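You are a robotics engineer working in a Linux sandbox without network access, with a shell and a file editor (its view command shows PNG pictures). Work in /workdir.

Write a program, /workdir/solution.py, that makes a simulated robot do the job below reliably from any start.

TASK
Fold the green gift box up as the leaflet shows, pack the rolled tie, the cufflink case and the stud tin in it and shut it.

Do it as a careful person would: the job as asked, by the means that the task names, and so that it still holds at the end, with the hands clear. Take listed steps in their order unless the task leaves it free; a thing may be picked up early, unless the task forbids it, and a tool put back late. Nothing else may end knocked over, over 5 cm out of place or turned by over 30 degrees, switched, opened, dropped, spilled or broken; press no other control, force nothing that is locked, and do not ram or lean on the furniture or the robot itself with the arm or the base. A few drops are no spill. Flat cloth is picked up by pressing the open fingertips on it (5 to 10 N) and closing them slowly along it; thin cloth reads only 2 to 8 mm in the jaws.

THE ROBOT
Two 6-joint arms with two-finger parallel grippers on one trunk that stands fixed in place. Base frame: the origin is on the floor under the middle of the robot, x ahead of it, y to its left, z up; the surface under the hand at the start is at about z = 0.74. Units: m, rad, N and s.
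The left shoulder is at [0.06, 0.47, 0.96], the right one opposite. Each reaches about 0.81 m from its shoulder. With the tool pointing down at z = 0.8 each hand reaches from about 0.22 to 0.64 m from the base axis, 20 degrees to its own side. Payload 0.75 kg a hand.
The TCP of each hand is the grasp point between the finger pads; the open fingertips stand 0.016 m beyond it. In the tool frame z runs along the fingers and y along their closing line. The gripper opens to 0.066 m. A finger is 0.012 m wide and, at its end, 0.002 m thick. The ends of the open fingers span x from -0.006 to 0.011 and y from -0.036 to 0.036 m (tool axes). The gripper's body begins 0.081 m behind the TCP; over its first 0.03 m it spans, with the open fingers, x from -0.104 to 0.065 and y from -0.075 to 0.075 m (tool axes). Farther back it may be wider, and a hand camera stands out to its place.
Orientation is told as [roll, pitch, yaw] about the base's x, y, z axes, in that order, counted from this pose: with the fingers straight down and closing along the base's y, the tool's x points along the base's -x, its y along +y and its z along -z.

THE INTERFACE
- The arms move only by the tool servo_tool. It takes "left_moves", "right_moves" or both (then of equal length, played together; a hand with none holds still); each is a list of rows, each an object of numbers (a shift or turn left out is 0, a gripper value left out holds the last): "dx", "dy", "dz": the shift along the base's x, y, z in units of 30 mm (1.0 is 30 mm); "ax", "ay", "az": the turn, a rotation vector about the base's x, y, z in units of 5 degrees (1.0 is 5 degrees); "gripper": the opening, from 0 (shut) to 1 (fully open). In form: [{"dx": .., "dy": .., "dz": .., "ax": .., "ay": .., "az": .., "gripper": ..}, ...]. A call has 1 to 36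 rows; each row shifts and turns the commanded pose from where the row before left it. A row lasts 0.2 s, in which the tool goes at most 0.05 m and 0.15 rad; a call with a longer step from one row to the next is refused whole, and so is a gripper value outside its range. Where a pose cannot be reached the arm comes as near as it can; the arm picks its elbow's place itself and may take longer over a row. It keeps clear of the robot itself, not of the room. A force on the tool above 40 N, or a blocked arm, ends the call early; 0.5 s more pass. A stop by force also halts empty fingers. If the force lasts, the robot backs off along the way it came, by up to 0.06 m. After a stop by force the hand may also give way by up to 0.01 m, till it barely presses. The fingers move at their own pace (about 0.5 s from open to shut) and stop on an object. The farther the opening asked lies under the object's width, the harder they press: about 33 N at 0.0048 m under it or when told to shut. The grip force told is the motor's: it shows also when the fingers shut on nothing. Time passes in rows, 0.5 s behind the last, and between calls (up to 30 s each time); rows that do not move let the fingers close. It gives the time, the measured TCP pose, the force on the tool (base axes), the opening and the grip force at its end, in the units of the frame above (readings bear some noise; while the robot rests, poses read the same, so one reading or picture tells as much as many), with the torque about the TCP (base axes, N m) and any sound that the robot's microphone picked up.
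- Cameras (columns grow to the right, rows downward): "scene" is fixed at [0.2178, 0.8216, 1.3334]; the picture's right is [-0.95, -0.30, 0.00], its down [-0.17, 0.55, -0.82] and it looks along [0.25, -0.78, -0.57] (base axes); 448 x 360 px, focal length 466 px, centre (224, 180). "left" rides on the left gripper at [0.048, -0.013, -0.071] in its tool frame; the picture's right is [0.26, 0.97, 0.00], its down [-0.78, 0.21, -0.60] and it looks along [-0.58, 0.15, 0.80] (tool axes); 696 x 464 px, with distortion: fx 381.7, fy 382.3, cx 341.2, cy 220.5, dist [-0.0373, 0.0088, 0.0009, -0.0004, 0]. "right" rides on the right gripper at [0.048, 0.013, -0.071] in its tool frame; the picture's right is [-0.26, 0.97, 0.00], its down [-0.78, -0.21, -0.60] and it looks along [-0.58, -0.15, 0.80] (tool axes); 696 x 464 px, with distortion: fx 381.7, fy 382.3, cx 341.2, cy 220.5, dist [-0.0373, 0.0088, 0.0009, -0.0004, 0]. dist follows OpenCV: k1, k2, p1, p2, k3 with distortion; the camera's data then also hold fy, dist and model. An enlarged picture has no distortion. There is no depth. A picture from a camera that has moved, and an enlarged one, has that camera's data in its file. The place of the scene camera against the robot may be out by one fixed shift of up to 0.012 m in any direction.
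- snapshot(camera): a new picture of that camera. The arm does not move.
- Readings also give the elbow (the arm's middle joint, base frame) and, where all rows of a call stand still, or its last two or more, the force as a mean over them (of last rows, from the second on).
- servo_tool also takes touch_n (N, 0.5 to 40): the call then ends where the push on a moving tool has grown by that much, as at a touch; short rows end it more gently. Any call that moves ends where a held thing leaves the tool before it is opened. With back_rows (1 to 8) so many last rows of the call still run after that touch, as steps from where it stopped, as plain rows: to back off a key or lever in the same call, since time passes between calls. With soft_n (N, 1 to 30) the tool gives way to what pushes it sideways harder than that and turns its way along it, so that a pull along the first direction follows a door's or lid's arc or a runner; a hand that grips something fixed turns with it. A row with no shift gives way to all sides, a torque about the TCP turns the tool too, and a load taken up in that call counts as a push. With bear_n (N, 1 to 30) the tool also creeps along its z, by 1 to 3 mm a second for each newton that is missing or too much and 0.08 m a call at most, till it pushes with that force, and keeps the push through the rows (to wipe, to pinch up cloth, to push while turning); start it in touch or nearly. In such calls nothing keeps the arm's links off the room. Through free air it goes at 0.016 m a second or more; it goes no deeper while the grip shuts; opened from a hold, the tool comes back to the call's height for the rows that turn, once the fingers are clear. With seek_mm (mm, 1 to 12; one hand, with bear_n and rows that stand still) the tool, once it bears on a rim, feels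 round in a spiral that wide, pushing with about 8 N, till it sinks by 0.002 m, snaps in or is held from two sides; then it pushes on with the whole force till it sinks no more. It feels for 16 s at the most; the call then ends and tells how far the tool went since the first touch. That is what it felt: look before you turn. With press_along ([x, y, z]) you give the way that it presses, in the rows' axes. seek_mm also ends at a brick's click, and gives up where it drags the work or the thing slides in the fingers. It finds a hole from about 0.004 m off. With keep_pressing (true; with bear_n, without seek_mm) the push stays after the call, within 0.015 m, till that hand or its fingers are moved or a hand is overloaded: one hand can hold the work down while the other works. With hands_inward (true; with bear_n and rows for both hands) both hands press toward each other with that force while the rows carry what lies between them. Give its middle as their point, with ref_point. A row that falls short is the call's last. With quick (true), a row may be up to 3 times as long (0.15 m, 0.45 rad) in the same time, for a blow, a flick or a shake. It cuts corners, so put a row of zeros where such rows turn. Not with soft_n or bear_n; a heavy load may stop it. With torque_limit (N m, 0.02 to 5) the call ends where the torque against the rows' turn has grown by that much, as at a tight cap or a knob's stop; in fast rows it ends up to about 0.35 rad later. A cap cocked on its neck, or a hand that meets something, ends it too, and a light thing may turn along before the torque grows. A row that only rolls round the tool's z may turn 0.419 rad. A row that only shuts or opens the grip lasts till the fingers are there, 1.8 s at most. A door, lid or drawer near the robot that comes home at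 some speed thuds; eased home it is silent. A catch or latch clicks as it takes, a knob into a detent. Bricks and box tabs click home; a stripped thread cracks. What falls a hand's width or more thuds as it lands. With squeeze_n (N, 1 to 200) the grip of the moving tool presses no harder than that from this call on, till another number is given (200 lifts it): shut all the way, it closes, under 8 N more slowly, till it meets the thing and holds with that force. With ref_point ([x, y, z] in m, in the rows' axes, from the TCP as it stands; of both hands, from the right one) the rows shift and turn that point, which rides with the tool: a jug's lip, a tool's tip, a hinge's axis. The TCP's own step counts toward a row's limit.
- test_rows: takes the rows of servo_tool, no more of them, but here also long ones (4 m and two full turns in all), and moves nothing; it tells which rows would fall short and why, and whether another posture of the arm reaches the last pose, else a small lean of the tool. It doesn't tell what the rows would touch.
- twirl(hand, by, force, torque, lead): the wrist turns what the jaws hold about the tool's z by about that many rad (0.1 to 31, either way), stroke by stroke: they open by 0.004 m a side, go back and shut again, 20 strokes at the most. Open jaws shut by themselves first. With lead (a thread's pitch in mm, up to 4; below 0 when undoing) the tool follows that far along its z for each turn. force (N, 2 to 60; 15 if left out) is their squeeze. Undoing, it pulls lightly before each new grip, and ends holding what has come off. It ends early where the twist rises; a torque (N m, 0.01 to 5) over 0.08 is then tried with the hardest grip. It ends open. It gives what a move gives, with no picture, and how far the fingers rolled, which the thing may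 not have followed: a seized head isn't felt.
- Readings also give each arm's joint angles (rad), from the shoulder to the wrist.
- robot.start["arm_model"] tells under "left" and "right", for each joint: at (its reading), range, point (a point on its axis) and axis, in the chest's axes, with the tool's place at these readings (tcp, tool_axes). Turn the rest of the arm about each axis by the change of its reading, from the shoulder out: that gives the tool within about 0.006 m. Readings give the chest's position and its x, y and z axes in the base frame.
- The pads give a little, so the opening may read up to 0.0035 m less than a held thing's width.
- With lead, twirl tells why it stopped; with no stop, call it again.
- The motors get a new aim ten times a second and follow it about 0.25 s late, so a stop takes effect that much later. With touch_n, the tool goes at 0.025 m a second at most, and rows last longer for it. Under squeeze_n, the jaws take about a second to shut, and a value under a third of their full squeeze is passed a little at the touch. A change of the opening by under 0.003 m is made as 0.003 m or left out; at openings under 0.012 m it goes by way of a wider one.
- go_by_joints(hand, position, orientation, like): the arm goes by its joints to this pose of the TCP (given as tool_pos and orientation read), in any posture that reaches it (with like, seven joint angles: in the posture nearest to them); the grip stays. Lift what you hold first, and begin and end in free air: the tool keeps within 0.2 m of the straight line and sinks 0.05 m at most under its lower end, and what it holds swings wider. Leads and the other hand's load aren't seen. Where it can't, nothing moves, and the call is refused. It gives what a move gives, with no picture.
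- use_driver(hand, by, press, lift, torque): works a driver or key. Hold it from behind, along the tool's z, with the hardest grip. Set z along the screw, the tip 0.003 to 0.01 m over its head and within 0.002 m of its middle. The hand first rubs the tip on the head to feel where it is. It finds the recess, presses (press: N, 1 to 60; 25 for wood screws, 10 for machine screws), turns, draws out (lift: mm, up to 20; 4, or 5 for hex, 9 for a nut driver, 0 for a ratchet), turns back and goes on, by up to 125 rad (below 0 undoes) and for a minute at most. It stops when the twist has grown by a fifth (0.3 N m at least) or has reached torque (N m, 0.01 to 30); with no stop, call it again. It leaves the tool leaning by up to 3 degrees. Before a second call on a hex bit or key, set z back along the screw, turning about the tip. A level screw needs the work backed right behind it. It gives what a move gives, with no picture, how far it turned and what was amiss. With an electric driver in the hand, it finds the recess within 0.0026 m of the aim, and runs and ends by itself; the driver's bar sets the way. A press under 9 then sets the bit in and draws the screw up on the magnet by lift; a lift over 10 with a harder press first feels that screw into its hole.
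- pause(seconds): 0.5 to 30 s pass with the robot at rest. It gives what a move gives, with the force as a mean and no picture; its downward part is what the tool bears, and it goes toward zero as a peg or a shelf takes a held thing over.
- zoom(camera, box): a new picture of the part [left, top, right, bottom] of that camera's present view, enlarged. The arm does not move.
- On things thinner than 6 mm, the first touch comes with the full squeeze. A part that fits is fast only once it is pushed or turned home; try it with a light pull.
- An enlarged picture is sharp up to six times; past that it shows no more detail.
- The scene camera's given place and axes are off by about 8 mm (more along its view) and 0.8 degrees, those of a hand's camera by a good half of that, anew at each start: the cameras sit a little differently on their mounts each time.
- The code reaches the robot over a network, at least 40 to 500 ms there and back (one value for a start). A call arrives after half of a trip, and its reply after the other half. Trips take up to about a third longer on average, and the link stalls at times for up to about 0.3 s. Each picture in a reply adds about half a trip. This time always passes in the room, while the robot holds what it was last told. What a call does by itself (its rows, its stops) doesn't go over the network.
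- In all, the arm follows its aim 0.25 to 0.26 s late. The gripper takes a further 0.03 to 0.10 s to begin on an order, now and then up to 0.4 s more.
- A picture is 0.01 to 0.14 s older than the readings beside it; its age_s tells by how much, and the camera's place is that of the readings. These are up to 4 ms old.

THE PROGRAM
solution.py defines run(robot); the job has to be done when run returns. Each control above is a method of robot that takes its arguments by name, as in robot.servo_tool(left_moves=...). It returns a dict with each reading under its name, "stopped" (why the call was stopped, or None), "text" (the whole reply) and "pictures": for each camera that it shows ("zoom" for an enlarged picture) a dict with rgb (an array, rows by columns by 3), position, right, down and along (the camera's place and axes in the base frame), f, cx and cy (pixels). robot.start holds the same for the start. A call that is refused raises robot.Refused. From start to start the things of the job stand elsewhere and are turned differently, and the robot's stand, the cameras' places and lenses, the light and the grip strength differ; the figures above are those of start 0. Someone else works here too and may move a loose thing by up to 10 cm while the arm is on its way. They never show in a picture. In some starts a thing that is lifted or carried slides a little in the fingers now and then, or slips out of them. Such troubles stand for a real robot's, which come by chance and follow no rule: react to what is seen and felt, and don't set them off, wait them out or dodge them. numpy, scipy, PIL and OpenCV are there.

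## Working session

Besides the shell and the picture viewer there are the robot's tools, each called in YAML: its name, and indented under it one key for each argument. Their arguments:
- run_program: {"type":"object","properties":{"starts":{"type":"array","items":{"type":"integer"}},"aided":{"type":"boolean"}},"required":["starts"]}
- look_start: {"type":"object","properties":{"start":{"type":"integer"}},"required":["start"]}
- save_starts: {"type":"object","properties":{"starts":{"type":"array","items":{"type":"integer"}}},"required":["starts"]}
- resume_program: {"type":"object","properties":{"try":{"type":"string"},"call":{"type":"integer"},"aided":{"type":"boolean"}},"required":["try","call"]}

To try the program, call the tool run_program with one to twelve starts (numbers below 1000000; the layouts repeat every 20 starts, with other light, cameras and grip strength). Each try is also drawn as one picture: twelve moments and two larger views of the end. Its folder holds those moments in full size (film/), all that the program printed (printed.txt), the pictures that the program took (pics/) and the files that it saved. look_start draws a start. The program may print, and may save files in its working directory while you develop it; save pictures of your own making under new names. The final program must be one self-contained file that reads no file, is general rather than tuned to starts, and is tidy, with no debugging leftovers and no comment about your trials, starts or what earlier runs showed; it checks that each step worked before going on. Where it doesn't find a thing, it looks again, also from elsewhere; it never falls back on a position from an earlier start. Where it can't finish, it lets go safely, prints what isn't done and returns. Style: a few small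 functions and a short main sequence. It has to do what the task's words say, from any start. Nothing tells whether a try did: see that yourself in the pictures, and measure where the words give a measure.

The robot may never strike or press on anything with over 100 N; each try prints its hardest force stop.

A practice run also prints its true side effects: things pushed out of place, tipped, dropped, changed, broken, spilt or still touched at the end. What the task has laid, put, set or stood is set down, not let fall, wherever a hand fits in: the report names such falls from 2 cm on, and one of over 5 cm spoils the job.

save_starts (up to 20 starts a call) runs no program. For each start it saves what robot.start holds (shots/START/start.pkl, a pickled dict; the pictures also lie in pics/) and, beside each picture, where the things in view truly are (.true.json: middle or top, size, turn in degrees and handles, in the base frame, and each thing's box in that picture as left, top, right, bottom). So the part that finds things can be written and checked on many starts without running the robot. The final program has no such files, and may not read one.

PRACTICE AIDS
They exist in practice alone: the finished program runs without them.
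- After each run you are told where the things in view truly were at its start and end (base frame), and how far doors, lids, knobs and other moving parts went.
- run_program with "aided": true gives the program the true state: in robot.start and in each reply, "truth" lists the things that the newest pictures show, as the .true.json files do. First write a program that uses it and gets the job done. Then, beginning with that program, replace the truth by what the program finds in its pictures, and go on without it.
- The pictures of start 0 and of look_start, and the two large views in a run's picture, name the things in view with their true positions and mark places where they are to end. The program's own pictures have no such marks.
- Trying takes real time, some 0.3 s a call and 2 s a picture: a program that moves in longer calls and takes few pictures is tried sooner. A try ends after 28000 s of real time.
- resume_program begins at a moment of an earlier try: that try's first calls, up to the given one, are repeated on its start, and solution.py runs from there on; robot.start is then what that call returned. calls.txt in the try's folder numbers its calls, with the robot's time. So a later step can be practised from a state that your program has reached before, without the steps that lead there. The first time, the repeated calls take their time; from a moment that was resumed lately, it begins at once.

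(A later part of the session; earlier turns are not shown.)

```bash
cd /workdir; f(){ sed -n '/^lift_front/,/look/p' runs/$1/fine.txt | sed 's/s-=.* be+=[0-9]*//; s/ w-=.*//' | cut -c1-125 | sed -n "$2"; }; echo 36; f 076_start36 '10,28p'; echo 39; f 076_start39 '10,28p'; echo 38; f 076_start38 '10,24p'
```

```text
36
   377 r [   1.1 -193.5   -1.2] [  -0.3 -127.6    1.7] w 66.0 F [-7.1 -7.2  7.7] | [352.   3.   0.] 
   378 r [   2.2 -193.3   -1.3] [   0.9 -127.4    1.6] w 66.0 F [ 5.3  4.7 15.1] | [351.   3.   0.] 
   379 r [   2.1 -193.3   -1.4] [   0.8 -127.4    1.5] w 66.0 F [ 2.1  3.  16.5] | [351.   3.   0.] 
   380 r [   1.5 -181.6   -0.9] [   0.4 -115.7    2.4] w 66.0 F [ -5.8 -15.2  12.1] | [351.   3.   0.] 
   381 r [   2.  -174.5   35.5] [   0.5 -108.6   38.8] w 66.0 F [-1.  -7.7 -7.1] | [351.   4.   0.]  F=12 T=10 I=9
   382 r [   0.2 -200.3    7.4] [  -1.1 -134.3    9.3] w 66.0 F [-3.2 -4.5  4.4] | [351.   4.   0.] 
   383 r [   1.  -191.2   -0.9] [  -0.3 -125.2    1.9] w 66.0 F [-6.6 -7.1  5. ] | [351.   4.   0.] 
   384 r [   1.5 -190.1   -1.1] [   0.3 -124.4    1.7] w 65.8 F [ 5.6  3.5 12.5] | [351.   4.   0.] 
   385 r [   1.1 -190.2   -1.3] [   0.2 -124.5    1.6] w 65.8 F [ 6.9  5.6 16.4] | [351.   4.   0.] 
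   386 r [   1.3 -182.5   -1.1] [   0.3 -116.6    2.2] w 66.0 F [ -8.5 -19.8  14. ] | [351.   5.   0.] 
   387 r [   0.7 -139.7   79.8] [ -1.4 -73.9  84.8] w 66.0 F [-1.  -2.5 -5.9] | [351.   5.   0.]  F=1
   388 r [  1.8 -71.5  91.2] [  0.1  -7.7 108.3] w 66.0 F [-6.5 -9.7  2.2] | [351.   5.   0.]  F=1
   389 r [   2.4 -176.8   75. ] [   1.7 -120.4  109.3] w 66.0 F [ 8.1  6.3 -4.7] | [351.   5.   0.]  F=1
   390 r [   4.7 -176.5   99.1] [   3.8 -120.2  133.4] w 66.0 F [-1.1  0.1 -6.9] | [351.   5.   0.]  F=1
   391 l [-1.  59.4  9.2] [-1.  59.4  9.2] w 0.0 F [ 3.9 -2.9 -4.8] | [351.   5.   0.]  F=1
   392 l [ -1.4  61.8 112.5] [ -1.4  61.8 112.5] w 0.0 F [-1.2 -0.4 -6.3] | [351.   5.   0.]  F=1
   393 l [ 23.4 207.9 305.7] [ 88.3 196.2 305. ] w 66.0 F [ 0.4 -0.4 -5.8] | [351.   5.   0.]  F=1
   394 r [ -27.2 -136.1  304. ] [ -89.3 -113.7  305.8] w 66.0 F [ 0.2 -1.  -5.4] | [351.   5.   0.]  F=1
   395 l [ 24.1 208.6 308.4] [ 89.1 197.  307.9] w 66.0 F [ 2.8 -1.9 -4.9] | [351.   5.   0.]  F=1
39
   813 r [  -7.2 -187.2   -1. ] [  -7.  -121.4    2.4] w 65.9 F [-0.3 -1.8  8.2] | [349.  -3.   0.] 
   814 r [  -7.3 -187.2   -1.2] [  -7.4 -122.1    2.4] w 65.2 F [10.7 10.4 13. ] | [349.  -3.   0.] 
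   815 r [  -7.3 -187.1   -1.2] [  -7.5 -122.4    2.3] w 64.8 F [ 9.7  9.6 13.5] | [349.  -3.   0.] 
   816 r [  -8.9 -181.3   -0.9] [  -8.1 -115.5    2.7] w 65.9 F [ -7.9 -22.5  12.7] | [349.  -3.   0.] 
   817 r [  -9.2 -174.    33.9] [  -8.7 -108.2   37.8] w 65.9 F [ -1.  -10.8  -5. ] | [349.  -2.   0.]  F=10 T=11 I=10
   818 r [ -14.3 -198.7    4.2] [ -14.1 -132.8    6.4] w 65.9 F [-4.7 -4.6  4.5] | [349.  -2.   0.] 
   819 r [  -1.  -186.    -0.8] [  -0.  -120.2    2.8] w 65.9 F [-9.6 -8.   7.5] | [348.  -2.   0.] 
   820 r [  -1.  -185.8   -1.1] [  -0.  -120.4    2.6] w 65.5 F [ 8.6  9.2 13.5] | [348.  -2.   0.] 
   821 r [  -1.  -186.    -1.1] [  -0.  -120.6    2.6] w 65.5 F [ 2.2  1.7 11.4] | [348.  -2.   0.] 
   822 r [  -1.1 -181.3   -0.9] [   0.6 -115.2    3. ] w 66.2 F [-12.  -27.4  13.6] | [348.  -2.   0.] 
   823 r [  -3.3 -136.3   76.4] [ -3.2 -70.6  82.2] w 65.9 F [-1.2 -3.3 -6.9] | [349.  -1.   0.]  F=32 T=32 I=12
   824 r [ -0.5 -65.1  91.9] [ -0.2  -1.6 109.7] w 65.9 F [-7.1 -9.8  1.4] | [349.  -1.   0.]  F=12 T=13 I=1
   825 r [  -0.3 -169.6   75.8] [   0.7 -114.1  111.4] w 65.9 F [ 8.3  6.  -4.4] | [349.  -1.   0.]  F=12 T=13 I=1
   826 r [   1.5 -169.    97.7] [   2.7 -113.4  133.1] w 65.9 F [ 0.5 -0.3 -7.2] | [349.  -1.   0.]  F=12 T=13 I=1
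   827 l [-4.5 62.7  8.6] [-4.5 62.7  8.6] w 0.0 F [ 6.6 -4.9 -5.5] | [349.  -1.   0.]  F=12 T=13 I=1
   828 l [ -6.1  66.6 111.2] [ -6.1  66.6 111.2] w 0.0 F [-0.4 -0.3 -5.6] | [348.  -1.   0.]  F=12 T=13 I=1
   829 l [ 22.4 213.5 305. ] [ 87.3 201.9 304.5] w 65.9 F [ 0.8  0.4 -5.9] | [348.  -1.   0.]  F=12 T=13 I=1
   830 r [ -30.9 -131.4  303.5] [ -93.1 -109.6  305.3] w 65.9 F [ 1.2  0.3 -6. ] | [348.  -1.   0.]  F=12 T=13 I=1
   831 l [ 23.2 214.3 307.8] [ 88.1 202.9 307.7] w 65.9 F [ 1.6 -1.2 -4.6] | [348.  -1.   0.]  F=12 T=13 I=1
38
   319 r [   7.1 -190.6   -0.5] [   5.8 -125.     2.4] w 65.7 F [-9.2 -9.  10.5] | [337.   1.   0.] 
   320 r [   7.2 -190.7   -0.5] [   5.9 -125.     2.2] w 65.7 F [ 3.1  4.2 11.5] | [337.   1.   0.] 
   321 r [   7.3 -190.7   -0.7] [   5.8 -125.1    2.3] w 65.7 F [ 3.3  5.1 15.3] | [337.   1.   0.] 
   322 r [   7.6 -182.5   -0.7] [   6.7 -116.5    2.3] w 66.1 F [ -9.7 -22.6  15.9] | [337.   1.   0.] 
   323 r [   8.5 -173.    35.6] [   7.2 -107.    39.1] w 66.1 F [ -2.8 -12.1  -4.4] | [337.   1.   0.]  F=8 T=14 I=13
   324 r [   7.3 -193.9    8.3] [   5.3 -127.8   10.7] w 66.1 F [0.2 0.  4.7] | [337.   1.   0.] 
   325 r [   7.1 -193.6   -0.2] [   6.4 -127.9    2.1] w 65.7 F [-3.7 -8.7 10.7] | [337.   1.   0.] 
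   326 r [   6.9 -195.1   -0.1] [   6.5 -129.     2. ] w 66.1 F [-1.2 -7.4 10.3] | [337.   2.   0.] 
   327 r [   6.8 -194.7   -0.1] [   6.5 -129.1    2.1] w 65.7 F [ 2.2 -3.5 14.1] | [337.   2.   0.] 
   328 r [   7.  -182.7   -0.5] [   6.3 -116.6    2.4] w 66.1 F [ -5.2 -19.4  14.1] | [337.   2.   0.] 
   329 r [   6.  -141.3   77.2] [  4.4 -75.4  81.7] w 66.1 F [ 0.3 -3.5 -5.5] | [337.   2.   0.]  F=38 T=19 I=10
   330 r [  7.2 -71.4  91.3] [  6.4  -7.6 108.3] w 66.1 F [-6.  -9.7  3.8] | [337.   2.   0.]  F=86 T=16 I=8
   331 r [   5.9 -175.    73.5] [   5.2 -118.6  107.9] w 66.1 F [ 8.9  6.9 -4.3] | [337.   2.   0.]  F=41 T=8 I=1
   332 r [   8.  -175.4  101.1] [   7.7 -118.9  135.3] w 66.1 F [-1.3  0.3 -7.1] | [337.   2.   0.]  F=41 T=8 I=1
   333 l [ 4.9 61.8  9.3] [ 4.9 61.8  9.3] w 0.0 F [-0.7  0.4 -4.2] | [337.   2.   0.]  F=41 T=8 I=1
```

```bash
cd /workdir; sed -n '/^turn_ear front ear-/,/look/p' runs/076_start46/fine.txt | sed 's/ be-=.*//' | cut -c1-130 | head -22; for s in 27 43; do grep -B3 "out of reach" runs/076_start$s/fine.txt | tail -5| sed 's/s-=.* F=/F=/' | cut -c1-120; done
```

```text
turn_ear front ear- t=522
   255 r [-127.9 -120.3  135.9] [-69.7 -99.4 134.5] w 61.9 F [1.8 1.  4.2] | [382.  42.   3.] s-=80 s+=79 fe-=-36 fe+=-14
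   256 r [-139.2 -115.5  114.2] [ -77.3 -114.8  113.1] w 61.9 F [1.  1.5 3.6] | [382.  42.   3.] s-=80 s+=79 fe-=-36 fe+=-14
   257 r [-134.1 -114.7   31.3] [ -72.2 -114.4   31.2] w 61.9 F [0.9 2.  4. ] | [382.  42.   3.] s-=80 s+=79 fe-=-36 fe+=-14
   258 l [ -2.6 185.7 119.2] [ -2.6 185.7 119.2] w 0.0 F [ 9.3 -6.3 -2.5] | [382.  42.   3.] s-=80 s+=79 fe-=-36 fe+=-14
   259 l [ -1.8 186.   13.4] [ -1.8 186.   13.4] w 0.0 F [-7.1  4.4  5.2] | [382.  42.   3.] s-=80 s+=79 fe-=-36 fe+=-14
   260 l [ -1.9 185.5   6.7] [ -1.9 185.5   6.7] w 0.0 F [-9.5  6.7 15.2] | [383.  41.   3.] s-=80 s+=79 fe-=-36 fe+=-14
   261 l [ -2.  185.6   6.5] [ -2.  185.6   6.5] w 0.0 F [ 6.7 -5.9 17.7] | [383.  41.   3.] s-=80 s+=79 fe-=-36 fe+=-14
   262 l [ -1.2 185.8   6.4] [ -1.2 185.8   6.4] w 0.0 F [ 7.3 -6.  26.1] | [382.  41.   3.] s-=80 s+=79 fe-=-36 fe+=-14
   263 l [ -1.3 185.9   6.5] [ -1.3 185.9   6.5] w 0.0 F [ 4.6 -3.2 19.7] | [382.  41.   3.] s-=80 s+=79 fe-=-36 fe+=-14
   264 r [-104.  -109.6   30.8] [ -69.4 -109.3   30.9] w 34.6 F [-6.5 -8.8  3.1] | [382.  41.   3.] s-=80 s+=79 fe-=-11 fe+=-14
   265 r [-76.8 -44.   27.1] [-81.9 -42.   27.2] w 5.4 F [2.6 1.8 3.6] | [382.  41.   3.] s-=81 s+=79 fe-=154 fe+=-14
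   266 r [-40.5 -76.7  73.3] [-36.4 -52.6  71.9] w 24.5 F [ 0.5  1.  -5.9] | [382.  41.   3.] s-=80 s+=79 fe-=81 fe+=-14
   267 r [ -6.  -21.6 177.1] [ -2.1   2.3 180.5] w 24.5 F [ -8.4 -14.5  -3.5] | [382.  41.   3.] s-=80 s+=79 fe-=81 fe+=-14
   268 l [ -2.1 185.    7.4] [ -2.1 185.    7.4] w 0.0 F [ 5.8 -2.8 -6.8] | [382.  41.   3.] s-=80 s+=79 fe-=81 fe+=-14
   269 l [ -4.5 187.2 112.5] [ -4.5 187.2 112.5] w 0.0 F [-1.5  1.  -7.3] | [382.  41.   3.] s-=80 s+=79 fe-=81 fe+=-14
   270 l [ 34.3 217.6 300.1] [ 98.5 202.4 299.8] w 65.9 F [-11.    8.2  -7. ] | [382.  41.   3.] s-=80 s+=79 fe-=81 fe+=-14
   271 r [  2.6 -56.7 277.4] [-27.9   0.8 287.8] w 65.9 F [-3.3 -2.1  0.2] | [382.  41.   3.] s-=80 s+=79 fe-=81 fe+=-14
  .. call 271 right  right hand out of reach, approached as far as the arm can: row 11 (row 11: the arm is stretched; short by 0.0
turn the front ear- in: the arm fell short
   272 l [ 34.9 217.6 301.2] [ 99.1 202.3 300.8] w 65.9 F [-8.3  6.7 -4.8] | [382.  41.   3.] s-=80 s+=79 fe-=81 fe+=-14
   273 l [-65.8 328.5 266.6] [-62.6 394.3 267.7] w 65.9 F [ 8.4 -3.4  4.7] | [382.  41.   3.] s-=80 s+=79 fe-=81 fe+=-14
   458 r [  2.6 -83.1  11.4] [  2.8 -73.9  11.4] w 9.2 F [-4.3 -7.4 -4.9] | [327.   3.   2.] F=90 T=72 I=108 B=1 w-=1 ti
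   459 r [  2.8 -82.8  11.6] [  2.9 -73.6  11.6] w 9.2 F [-2.3 -6.6 -4.6] | [327.   3.   2.] F=90 T=72 I=108 B=1 w-=1 ti
   460 r [  1.1 -83.    3.2] [  1.3 -73.8   3.2] w 9.2 F [ 4.8  2.2 21.9] | [327.   3.   2.] F=90 T=79 I=101 w-=1
   461 r [  0.8 -93.6   3.2] [  1.3 -63.2   3.2] w 30.4 F [0.4 2.3 1.1] | [327.   3.   2.] F=90 T=79 I=100 w-=1 right ha
  .. call 461 right  right hand out of reach, approached as far as the arm can: row 1 (row 1: the arm can't take that po
   441 r [ -4.3 -87.3  11.7] [ -4.2 -78.2  11.7] w 9.1 F [0.7 0.2 0.5] | [339.   2.   2.] F=90 T=71 I=109 w-=1
   442 r [ -4.3 -87.3  11.7] [ -4.2 -78.2  11.7] w 9.1 F [ 0.7  1.1 -0.2] | [339.   2.   2.] F=90 T=71 I=109 w-=1
   443 r [ -5.6 -87.4   2.1] [ -5.5 -78.    2.1] w 9.4 F [-3.2 -4.9 17. ] | [338.   2.   2.] F=90 T=79 I=102 w-=1
   444 r [ -4.8 -98.2   2.3] [ -4.7 -68.2   2.2] w 30.0 F [4.6 4.6 0.8] | [338.   2.   2.] F=90 T=78 I=101 w-=1 right ha
  .. call 444 right  right hand out of reach, approached as far as the arm can: row 1 (row 1: the arm can't take that po
```

```bash
cd /workdir; ls dev dev/src; wc -l dev/src/*.py
```

```text
dev:
__pycache__
brief.py
build.py
bundle.py
card.py
clear.py
e1.py
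e2.py
e3.py
e4.py
e5.py
e6.py
ed.py
fake.py
final.py
fold.py
fold3.py
fold4.py
fold5.py
fold6.py
geo1.py
harness.py
job.py
kerr.py
kin.py
lay.py
lib0.py
mk.py
mont.py
motion.py
off.py
pnp.py
pnp011.pkl
poses005.pkl
rect.py
rect2.py
show.sh
src
src_071
src_072
src_073
src_076
st.py
stiff.py
t1.py
t10.py
t11.py
t12.py
t13.py
t14.py
t15.py
t16.py
t2.py
t3.py
t4.py
t5.py
t6.py
t7.py
t8.py
t9.py
tl.py
top.py
trail.py
trail2.py
trail3.py
trail4.py
trail5.py
true_poses.npy
xp.py

dev/src:
a_head.py
b_arms.py
c_card.py
d_sight.py
e_things.py
f_job.py
g_things.py
h_creases.py
i_walls.py
j_lid.py
z_main.py
   53 dev/src/a_head.py
  170 dev/src/b_arms.py
   99 dev/src/c_card.py
  193 dev/src/d_sight.py
   50 dev/src/e_things.py
  162 dev/src/f_job.py
  127 dev/src/g_things.py
  159 dev/src/h_creases.py
  127 dev/src/i_walls.py
  136 dev/src/j_lid.py
   20 dev/src/z_main.py
 1296 total
```

```bash
cd /workdir; cat dev/src/f_job.py dev/src/h_creases.py
```

```text
# ---------------------------------------------------------------- moving about and looking

CAMERA = np.array([48, -13, -71])
SIGHTLINE = unit([-0.385, 0.1, 0.95])
CALIBRATION_VIEWS = [(240, 300, 1080, -10), (300, 60, 1080, 40), (440, 70, 1040, -110),
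                     (420, 230, 1100, -140), (370, 300, 1000, -90), (270, 170, 1130, -60)]


class Job(Rig):
    def __init__(self, robot):
        super().__init__(robot)
        self.box = Sight(self.arms)
        self.places = {}
        self.outcomes = ()

    def other(self, arm):
        return self.left if arm is self.right else self.right

    def in_base(self, waypoint):
        return self.box.axes @ waypoint[0], self.box.at(*waypoint[1]), waypoint[2]

    def work(self, arm, *path, push=np.zeros(3), **options):
        """As follow, with the waypoints and the push in the box's frame."""
        self.follow(arm, [self.in_base(waypoint) for waypoint in path], push=self.box.axes @ push, **options)

    def land(self, arm, waypoint, force, most=33, finger=0, **options):
        """Feels for the surface and bears on it with a force, or with less where the arm would read more than most;
        gives the waypoint at which it touches, and the push."""
        R, p, grip = waypoint
        self.work(arm, (R, p - UP * 2, grip), pace=2, push=-UP * 2, finger=finger, **options)
        touching = R, np.r_[p[:2], arm.pose()[1][2] - TABLE], grip
        self.work(arm, touching, push=-UP * force * 0.6, finger=finger)
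        push = -UP * np.clip(force * 0.6 + most - arm.force, force * 0.4, force)
        self.work(arm, touching, push=push, finger=finger)
        return touching, push

    def headroom(self):
        return TABLE + max(130, 60 + self.box.rim()[:, 2].max())

    def rise(self, arm):
        """Takes any push off, then lifts the hand clear of the box."""
        R, p = arm.pose()
        if arm.load.any():
            self.play(arm, np.linspace(arm.goal + arm.load, arm.q, 6)[1:], [arm.grip] * 5)
        if p[2] < self.headroom() - 15:
            heights = min(p[2] + 45, self.headroom()), self.headroom()
            self.follow(arm, [(R, arm.near(R, np.r_[p[:2], z]), arm.grip) for z in heights], pace=14)

    def reach(self, arm, R, p, grip):
        """Comes to a pose from above, with the other hand out of the way if it hovers there."""
        hover = self.other(arm).pose()[1]
        if hover[2] > TABLE + 230 and np.hypot(*(hover - p)[:2]) < 220:
            self.stand_aside(self.other(arm))
        self.rise(arm)
        self.swing(arm, R, np.r_[p[:2], max(self.headroom(), p[2])], grip)
        self.follow(arm, [(R, p, grip)], pace=15)

    def approach(self, arm, waypoint):
        self.reach(arm, *self.in_base(waypoint))

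    def stand_aside(self, arm):
        self.rise(arm)
        self.swing(arm, DOWN, np.array([300, 400 * arm.sign, 1020]), arm.grip)

    def aim(self, arm, place, spin, target=None):
        """Takes the hand's camera to a place, with the hand upright or turned so as to have a target in free view."""
        mirror = np.array([1, arm.sign, 1])
        R = about(UP, spin) @ DOWN
        if target is not None:
            now, wanted = R @ (SIGHTLINE * mirror), unit(target - place)
            R = turn(unit(np.cross(now, wanted)) * np.arccos(now @ wanted)) @ R
        self.rise(arm)
        self.swing(arm, R, place - R @ (CAMERA * mirror), OPEN)

    def photo(self, arm):
        self.clasp(arm, arm.grip, rows=1)
        return Photo(self.robot.snapshot(camera=arm.side)['pictures'][arm.side], arm)

    def watch(self):
        """Takes both hands away, one to either end of the box, and a picture from each."""
        x, y, _ = self.box.at(0, 0, 0)
        for arm in sorted(self.arms, key=lambda arm: arm.load.any()):
            self.rise(arm)
        ahead, aside, spin = (-10, 400, 85) if 'front' in self.box.fixed else (50, 260, 70)
        self.aim(self.left, np.array([np.clip(x, 320, 380) + ahead, np.clip(y + aside, 260, 400), 1130]), -100)
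        self.aim(self.right, np.array([np.clip(x, 320, 400) - 88, np.clip(y, -80, 55) - 165, 1130]), spin)
        return [self.photo(arm) for arm in self.arms]

    def expect(self, *outcomes):
        """Notes the crease angles that the coming step is likely to leave."""
        self.outcomes = outcomes

    def interpret(self, photos, spans):
        """Fits the box to the pictures, as the last step may have left it and as it was before; gives the best fit."""
        box, before, guesses = self.box, self.box.state, []
        for outcome in *self.outcomes, {}:
            box.state = before.copy()
            for name, angle in outcome.items():
                box[name] = angle
            box.locate(photos, spans)
            box.fit(photos, (16, 10, 6))
            for name in [name for name in NAMES if any(name in outcome for outcome in self.outcomes)] * 2:
                box.search(photos, name)
            share = np.mean(box.fit(photos, (8, 5, 3, 3)))
            guesses.append((box.evidence(photos), share, box.state))
        box.state = before
        return max(guesses, key=lambda guess: guess[0])

    def look(self):
        """Measures where the box is and how its creases stand, searching farther round where it does not show well."""
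        for _ in range(2):
            photos, guesses = self.watch(), []
            for spans in (0, 0, 0), (120, 120, 24), (260, 260, 60):
                guesses.append(self.interpret(photos, spans))
                if guesses[-1][1] > 0.72:
                    break
            _, share, self.box.state = max(guesses, key=lambda guess: guess[0])
            if share > 0.5:
                self.outcomes = ()
                return share
        raise Trouble('the box was lost from sight')

    def calibrate(self):
        """Measures the errors of the arms and of their cameras on the flat blank, seen from many sides."""
        box, pictures = self.box, self.robot.start['pictures']
        photos = [Photo(pictures[arm.side], arm) for arm in self.arms]
        box.state[POSE] = 400, 100, 0
        box.locate(photos + [Photo(pictures['scene'])], (200, 260, 60))
        for _ in range(3):
            for arm in self.arms:
                self.stand_aside(self.other(arm))
                shift = (box.at(0, 50, 0)[1] - 50) / 2
                for x, y, z, spin in CALIBRATION_VIEWS:
                    self.aim(arm, np.array([x, y * arm.sign + shift, z]), spin * arm.sign, box.at(0, 50 + 50 * arm.sign, 0))
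                    photos.append(self.photo(arm))
            before = box.state, box.doubt
            if min(box.fit(photos, (50, 40, 25, 15, 8, 4, 3, 3), calibrate=True)[-12:]) > 0.5:
                return photos
            (box.state, box.doubt), photos = before, []
            box.locate(self.watch(), (200, 260, 60))
        raise Trouble('the flat box was not found')

    def back_off(self):
        """After a move that went wrong: lets go and takes the hands away, the upper one first."""
        for arm in sorted(self.arms, key=lambda arm: -arm.pose()[1][2]) * 2:
            with suppress(Trouble, self.robot.Refused):
                self.clasp(arm, min(OPEN, arm.width + 16) if arm.width > 1.5 else 0)
                self.stand_aside(arm)

    def persist(self, what, done, attempt, tries=5):
        """Repeats an attempt, which ends with a look, till the pictures show it done."""
        for _ in range(tries):
            if done():
                return
            try:
                attempt()
            except (Trouble, self.robot.Refused) as trouble:
                print(f'{what}: {trouble}')
                self.back_off()
                self.look()
        if not done():
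            raise Trouble(f'could not {what}')
# ---------------------------------------------------------------- placing the box and bending its creases

def pin(job, arm, u, v, z=6, lean=25, closing=X, force=23):
    """Holds the box down with the shut fingertips, the hand leaning to its own side."""
    R = hand(closing * arm.sign, Y * arm.sign, lean)
    job.approach(arm, tips(R, (u, v, z + 8), 0))
    job.land(arm, tips(R, (u, v, z), 0), force, squeeze_n=10)
    job.ease(arm)


def offset(job, place, u, v):
    """How far a point of the box has to go, in the box's frame, for the box to lie at place."""
    return job.box.axes.T @ ([*place[:2], TABLE] + about(UP, place[2]) @ (u, v, 0) - job.box.at(u, v, 0))


def drags(job, place):
    """Ways to draw the blank nearer to a place, the most useful first; drawn by an end, it swivels like a trailer."""
    box, ends, options = job.box, np.array([230, -130]), []
    across, along, _ = np.array([offset(job, place, 0, v) for v in ends]).T
    for v in [230, 20 if max(box['back ear-'], box['back ear+']) > 20 else 55] + [-130] * int(box['front'] < 5):
        swivel = 0.7 * (v - 65) / ((v - 65) ** 2 + 167 ** 2)
        gain = 1 + swivel * (ends - v)
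        shift = np.array([gain @ across / (gain @ gain), along.mean(), 0])
        options.append((np.linalg.norm(across - gain * shift[0]), v, shift, turn(-UP * swivel * shift[0])))
    for _, v, shift, trailing in sorted(options, key=lambda option: option[0]):
        spot = np.array([np.clip(290 - box.at(0, v, 0)[0], 0, 75), v, 4.5])
        for lean in 15, 28:
            for arm in sorted(job.arms, key=lambda arm: -arm.sign * box.at(*spot + shift / 2)[1]):
                R = hand(X * arm.sign, Y * arm.sign, lean)
                path = tips(R, spot, OPEN), tips(trailing @ R, spot + 1.06 * shift - 4.5 * unit(shift), OPEN)
                if all(arm.reaches(job.in_base(waypoint)) for waypoint in path):
                    yield arm, path, spot, shift, trailing


def drag(job, place):
    """Presses the open fingertips on the blank and draws it along."""
    for arm, (start, end), spot, shift, trailing in drags(job, place):
        job.approach(arm, (start[0], start[1] + UP * 8, OPEN))
        touching, push = job.land(arm, start, 18, most=24)
        job.work(arm, touching, (end[0], end[1] + touching[1] - start[1], OPEN), push=push - unit(shift) * push[2] * 2 / 3)
        job.box.state[POSE] = *job.box.at(*spot + shift - trailing @ spot)[:2], bearing(X, job.box.axes @ trailing @ X)
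        return job.look()
    raise Trouble('the box is out of reach')


def slide(job, place):
    """Takes the box by its finished front wall and slides it to place."""
    arm, B = job.right, about(UP, place[2])
    job.approach(arm, tips(hand(Y), (0, -77.5, 34), 30))
    job.clasp(arm, 0, squeeze_n=10)
    job.follow(arm, [tips(B @ hand(Y), [*place[:2], TABLE] + B @ (0, -77.5, 34), 0)], pace=10)
    job.clasp(arm, 30, squeeze_n=30)
    job.box.state[POSE] = place
    job.look()


def bring(job, place, slack=1):
    """Brings the box to the place (x, y, yaw) where the hands have room for the next step."""
    def there():
        u, v, _ = offset(job, place, 0, 0)
        return abs(u) < 6 * slack and abs(v) < 12 * slack and abs(place[2] - job.box.state[POSE][2]) < 3 * slack
    job.persist('bring the box into place', there, lambda: (slide if 'front' in job.box.fixed else drag)(job, place), tries=9)


Crease = namedtuple('Crease', 'name worker place width along pin_at pin_lean swept_to rests_at least')
SIDES = [Crease('side+', 'left', (330, 55, 0), 48, 57, (-10, -60), 32, 165, 82, 74),
         Crease('side-', 'right', (389, 50, 6), 48, -57, (20, 58), 32, 165, 82, 74)]
LID_PARTS = [Crease('wing+', 'left', (364, -80, 4), 39.9, 245, (-10, 150), 36, 172, 95, 89),
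             Crease('wing-', 'left', (378, -80, -3), 39.9, 247, (20, 146), 36, 172, 95, 89),
             Crease('flap', 'left', (378, -80, -3), 39.4, 0, (0, 142), 38, 105, 56, 48)]
LEVERS = {'side-': ((-101, -35), 1, 5, 33), 'wing+': ((96, 195), -1, 10, 33),
          'wing-': ((-96, 195), 1, 15, 33), 'flap': ((-20, 292), -1, 32, 35)}


def crease_frame(job, crease):
    """The working arm, a point of the crease, the way out from it, the closing line, and which finger is outermost."""
    arm, (_, point, way, _) = getattr(job, crease.worker), PANELS[crease.name]
    out, closing = np.array([*way, 0]), -X * arm.sign if way[0] else Y
    return arm, np.array([*point, 0]) + np.abs([way[1], way[0], 0]) * crease.along, out, closing, out @ closing


def nick(job, crease):
    """Starts a flat panel: one fingertip presses the card behind the crease, the other pinches the edge and rolls up."""
    arm, hinge, out, closing, outer = crease_frame(job, crease)
    bear = -UP * 15 - out * 8.25

    def pose(roll, span, beyond, grip, lift=0):
        inner_tip = hinge + out * (crease.width + beyond - span) + UP * (max(3, -span * sin(roll)) + lift)
        return *tips(hand(closing, out, -roll), inner_tip, span, -outer)[:2], grip

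    job.expect({crease.name: 4})
    job.approach(arm, pose(-5, OPEN, 6, OPEN, lift=8))
    job.work(arm, pose(-5, OPEN, 6, OPEN), pace=3, push=-UP * 8, finger=outer)
    job.work(arm, pose(-5, OPEN, -4, OPEN), pace=2, push=-UP * 8 - out * 8, finger=outer)
    arm.grip = 0
    job.work(arm, pose(0, 64, -8, 0), pace=1.2, push=bear, finger=-outer, squeeze_n=5)
    span = arm.width
    job.work(arm, pose(0, span, -9, 0), pace=30, push=bear, finger=-outer, squeeze_n=14)
    job.work(arm, pose(21, span, -13, 0), pace=3, push=bear, finger=-outer)
    job.work(arm, pose(4, span, -13, 0), pace=6, push=-UP * 8, finger=-outer, squeeze_n=5)
    job.work(arm, pose(4, span, -13, OPEN), pace=40)
    job.work(arm, pose(4, span, -13, OPEN, lift=30), pace=10)
    job.look()


def lever(job, crease):
    """Starts a flat panel: one hand holds it down beside its crease, the other tilts the box up by a side wall."""
    (holder, hinge, out, _, _), (pin_at, side, lean, most) = crease_frame(job, crease), LEVERS[crease.name]
    arm, axis, root = job.other(holder), np.cross(UP, out), np.array([side * 91.5, 48, 0])

    def tilted(angle, opening=0):
        wall = about(axis, angle if 'front' in job.box.fixed else 0.6 * angle)
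        point = hinge + about(axis, angle) @ (root - hinge) + wall @ UP * 28
        return tips(wall @ hand(X * arm.sign, Y * arm.sign, lean), point, opening)

    while most > 26 and not arm.reaches(job.in_base(tilted(most))):
        most -= 1
    job.expect({crease.name: 11})
    job.approach(arm, tilted(0, 40))
    pin(job, holder, *pin_at)
    job.clasp(arm, 0, squeeze_n=20)
    job.work(arm, *[tilted(angle) for angle in np.linspace(0, most, 5)[1:]], pace=7, push=UP * 3)
    job.work(arm, tilted(most - 11), tilted(most - 22), pace=10)
    job.rise(holder)
    job.work(arm, tilted(0), tilted(0, 30))
    job.look()


def sweep(job, crease):
    """While the other hand holds the box, one finger's pad takes the panel's edge up and over, past its spring-back."""
    arm, hinge, out, closing, outer = crease_frame(job, crease)
    width, rest, force = crease.width, job.box[crease.name] if job.box[crease.name] >= 30 else 8, 9 if crease.width > 45 else 11
    pad = lambda beyond, z: tips(hand(closing, out, 3), hinge + out * beyond + UP * z, OPEN, outer)
    edge, low = width * cos(rest), max(0, width * sin(rest) - 12)
    job.expect({crease.name: crease.rests_at, **{ear: -30 for ear in offspring(crease.name)[1:]}})
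    job.approach(arm, pad(edge + 10, low + 8))
    pin(job, job.other(arm), *crease.pin_at, lean=crease.pin_lean)
    job.work(arm, pad(edge + 8, low), pace=3)
    job.work(arm, pad(edge, low), pace=3, push=-out * force, finger=outer)
    for a in [a for a in (20, 30, 40, 50, 60, 75, 90, 105, 120, 135, 150) if rest + 5 < a < crease.swept_to - 5] + [crease.swept_to]:
        if a <= 90:
            spot = width * cos(a) + 1.5 * sin(a), width * sin(a) - np.interp(a, [45, 90], [width * sin(rest) - low, 9])
            push = UP * np.interp(a, [30, 60], [3, 0]) - out * force * np.interp(a, [45, 75], [1, 0.6])
        else:
            spot = (width - 9) * cos(a) + 1.5 * sin(a), (width - 9) * sin(a) + 1.5 - 1.5 * cos(a)
            push = (UP * cos(a) - out * sin(a)) * force * np.interp(a, [130, 150], [0.6, 1.4])
        job.work(arm, pad(*spot), pace=4, push=push, finger=outer)
    job.work(arm, pad(width * cos(min(a, 135)) + 3, width * 0.8), pad(-0.3 * width, width + 8), pad(10, width + 15), pace=7)
    job.look()


def bend(job, crease):
    def attempt():
        if job.box[crease.name] < 30:
            bring(job, crease.place, slack=1.25)
            (lever if crease.name in LEVERS else nick)(job, crease)
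        bring(job, crease.place, slack=1.25)
        sweep(job, crease)
    job.persist(f'bend the {crease.name} panel', lambda: job.box[crease.name] > crease.least, attempt, tries=7)
```

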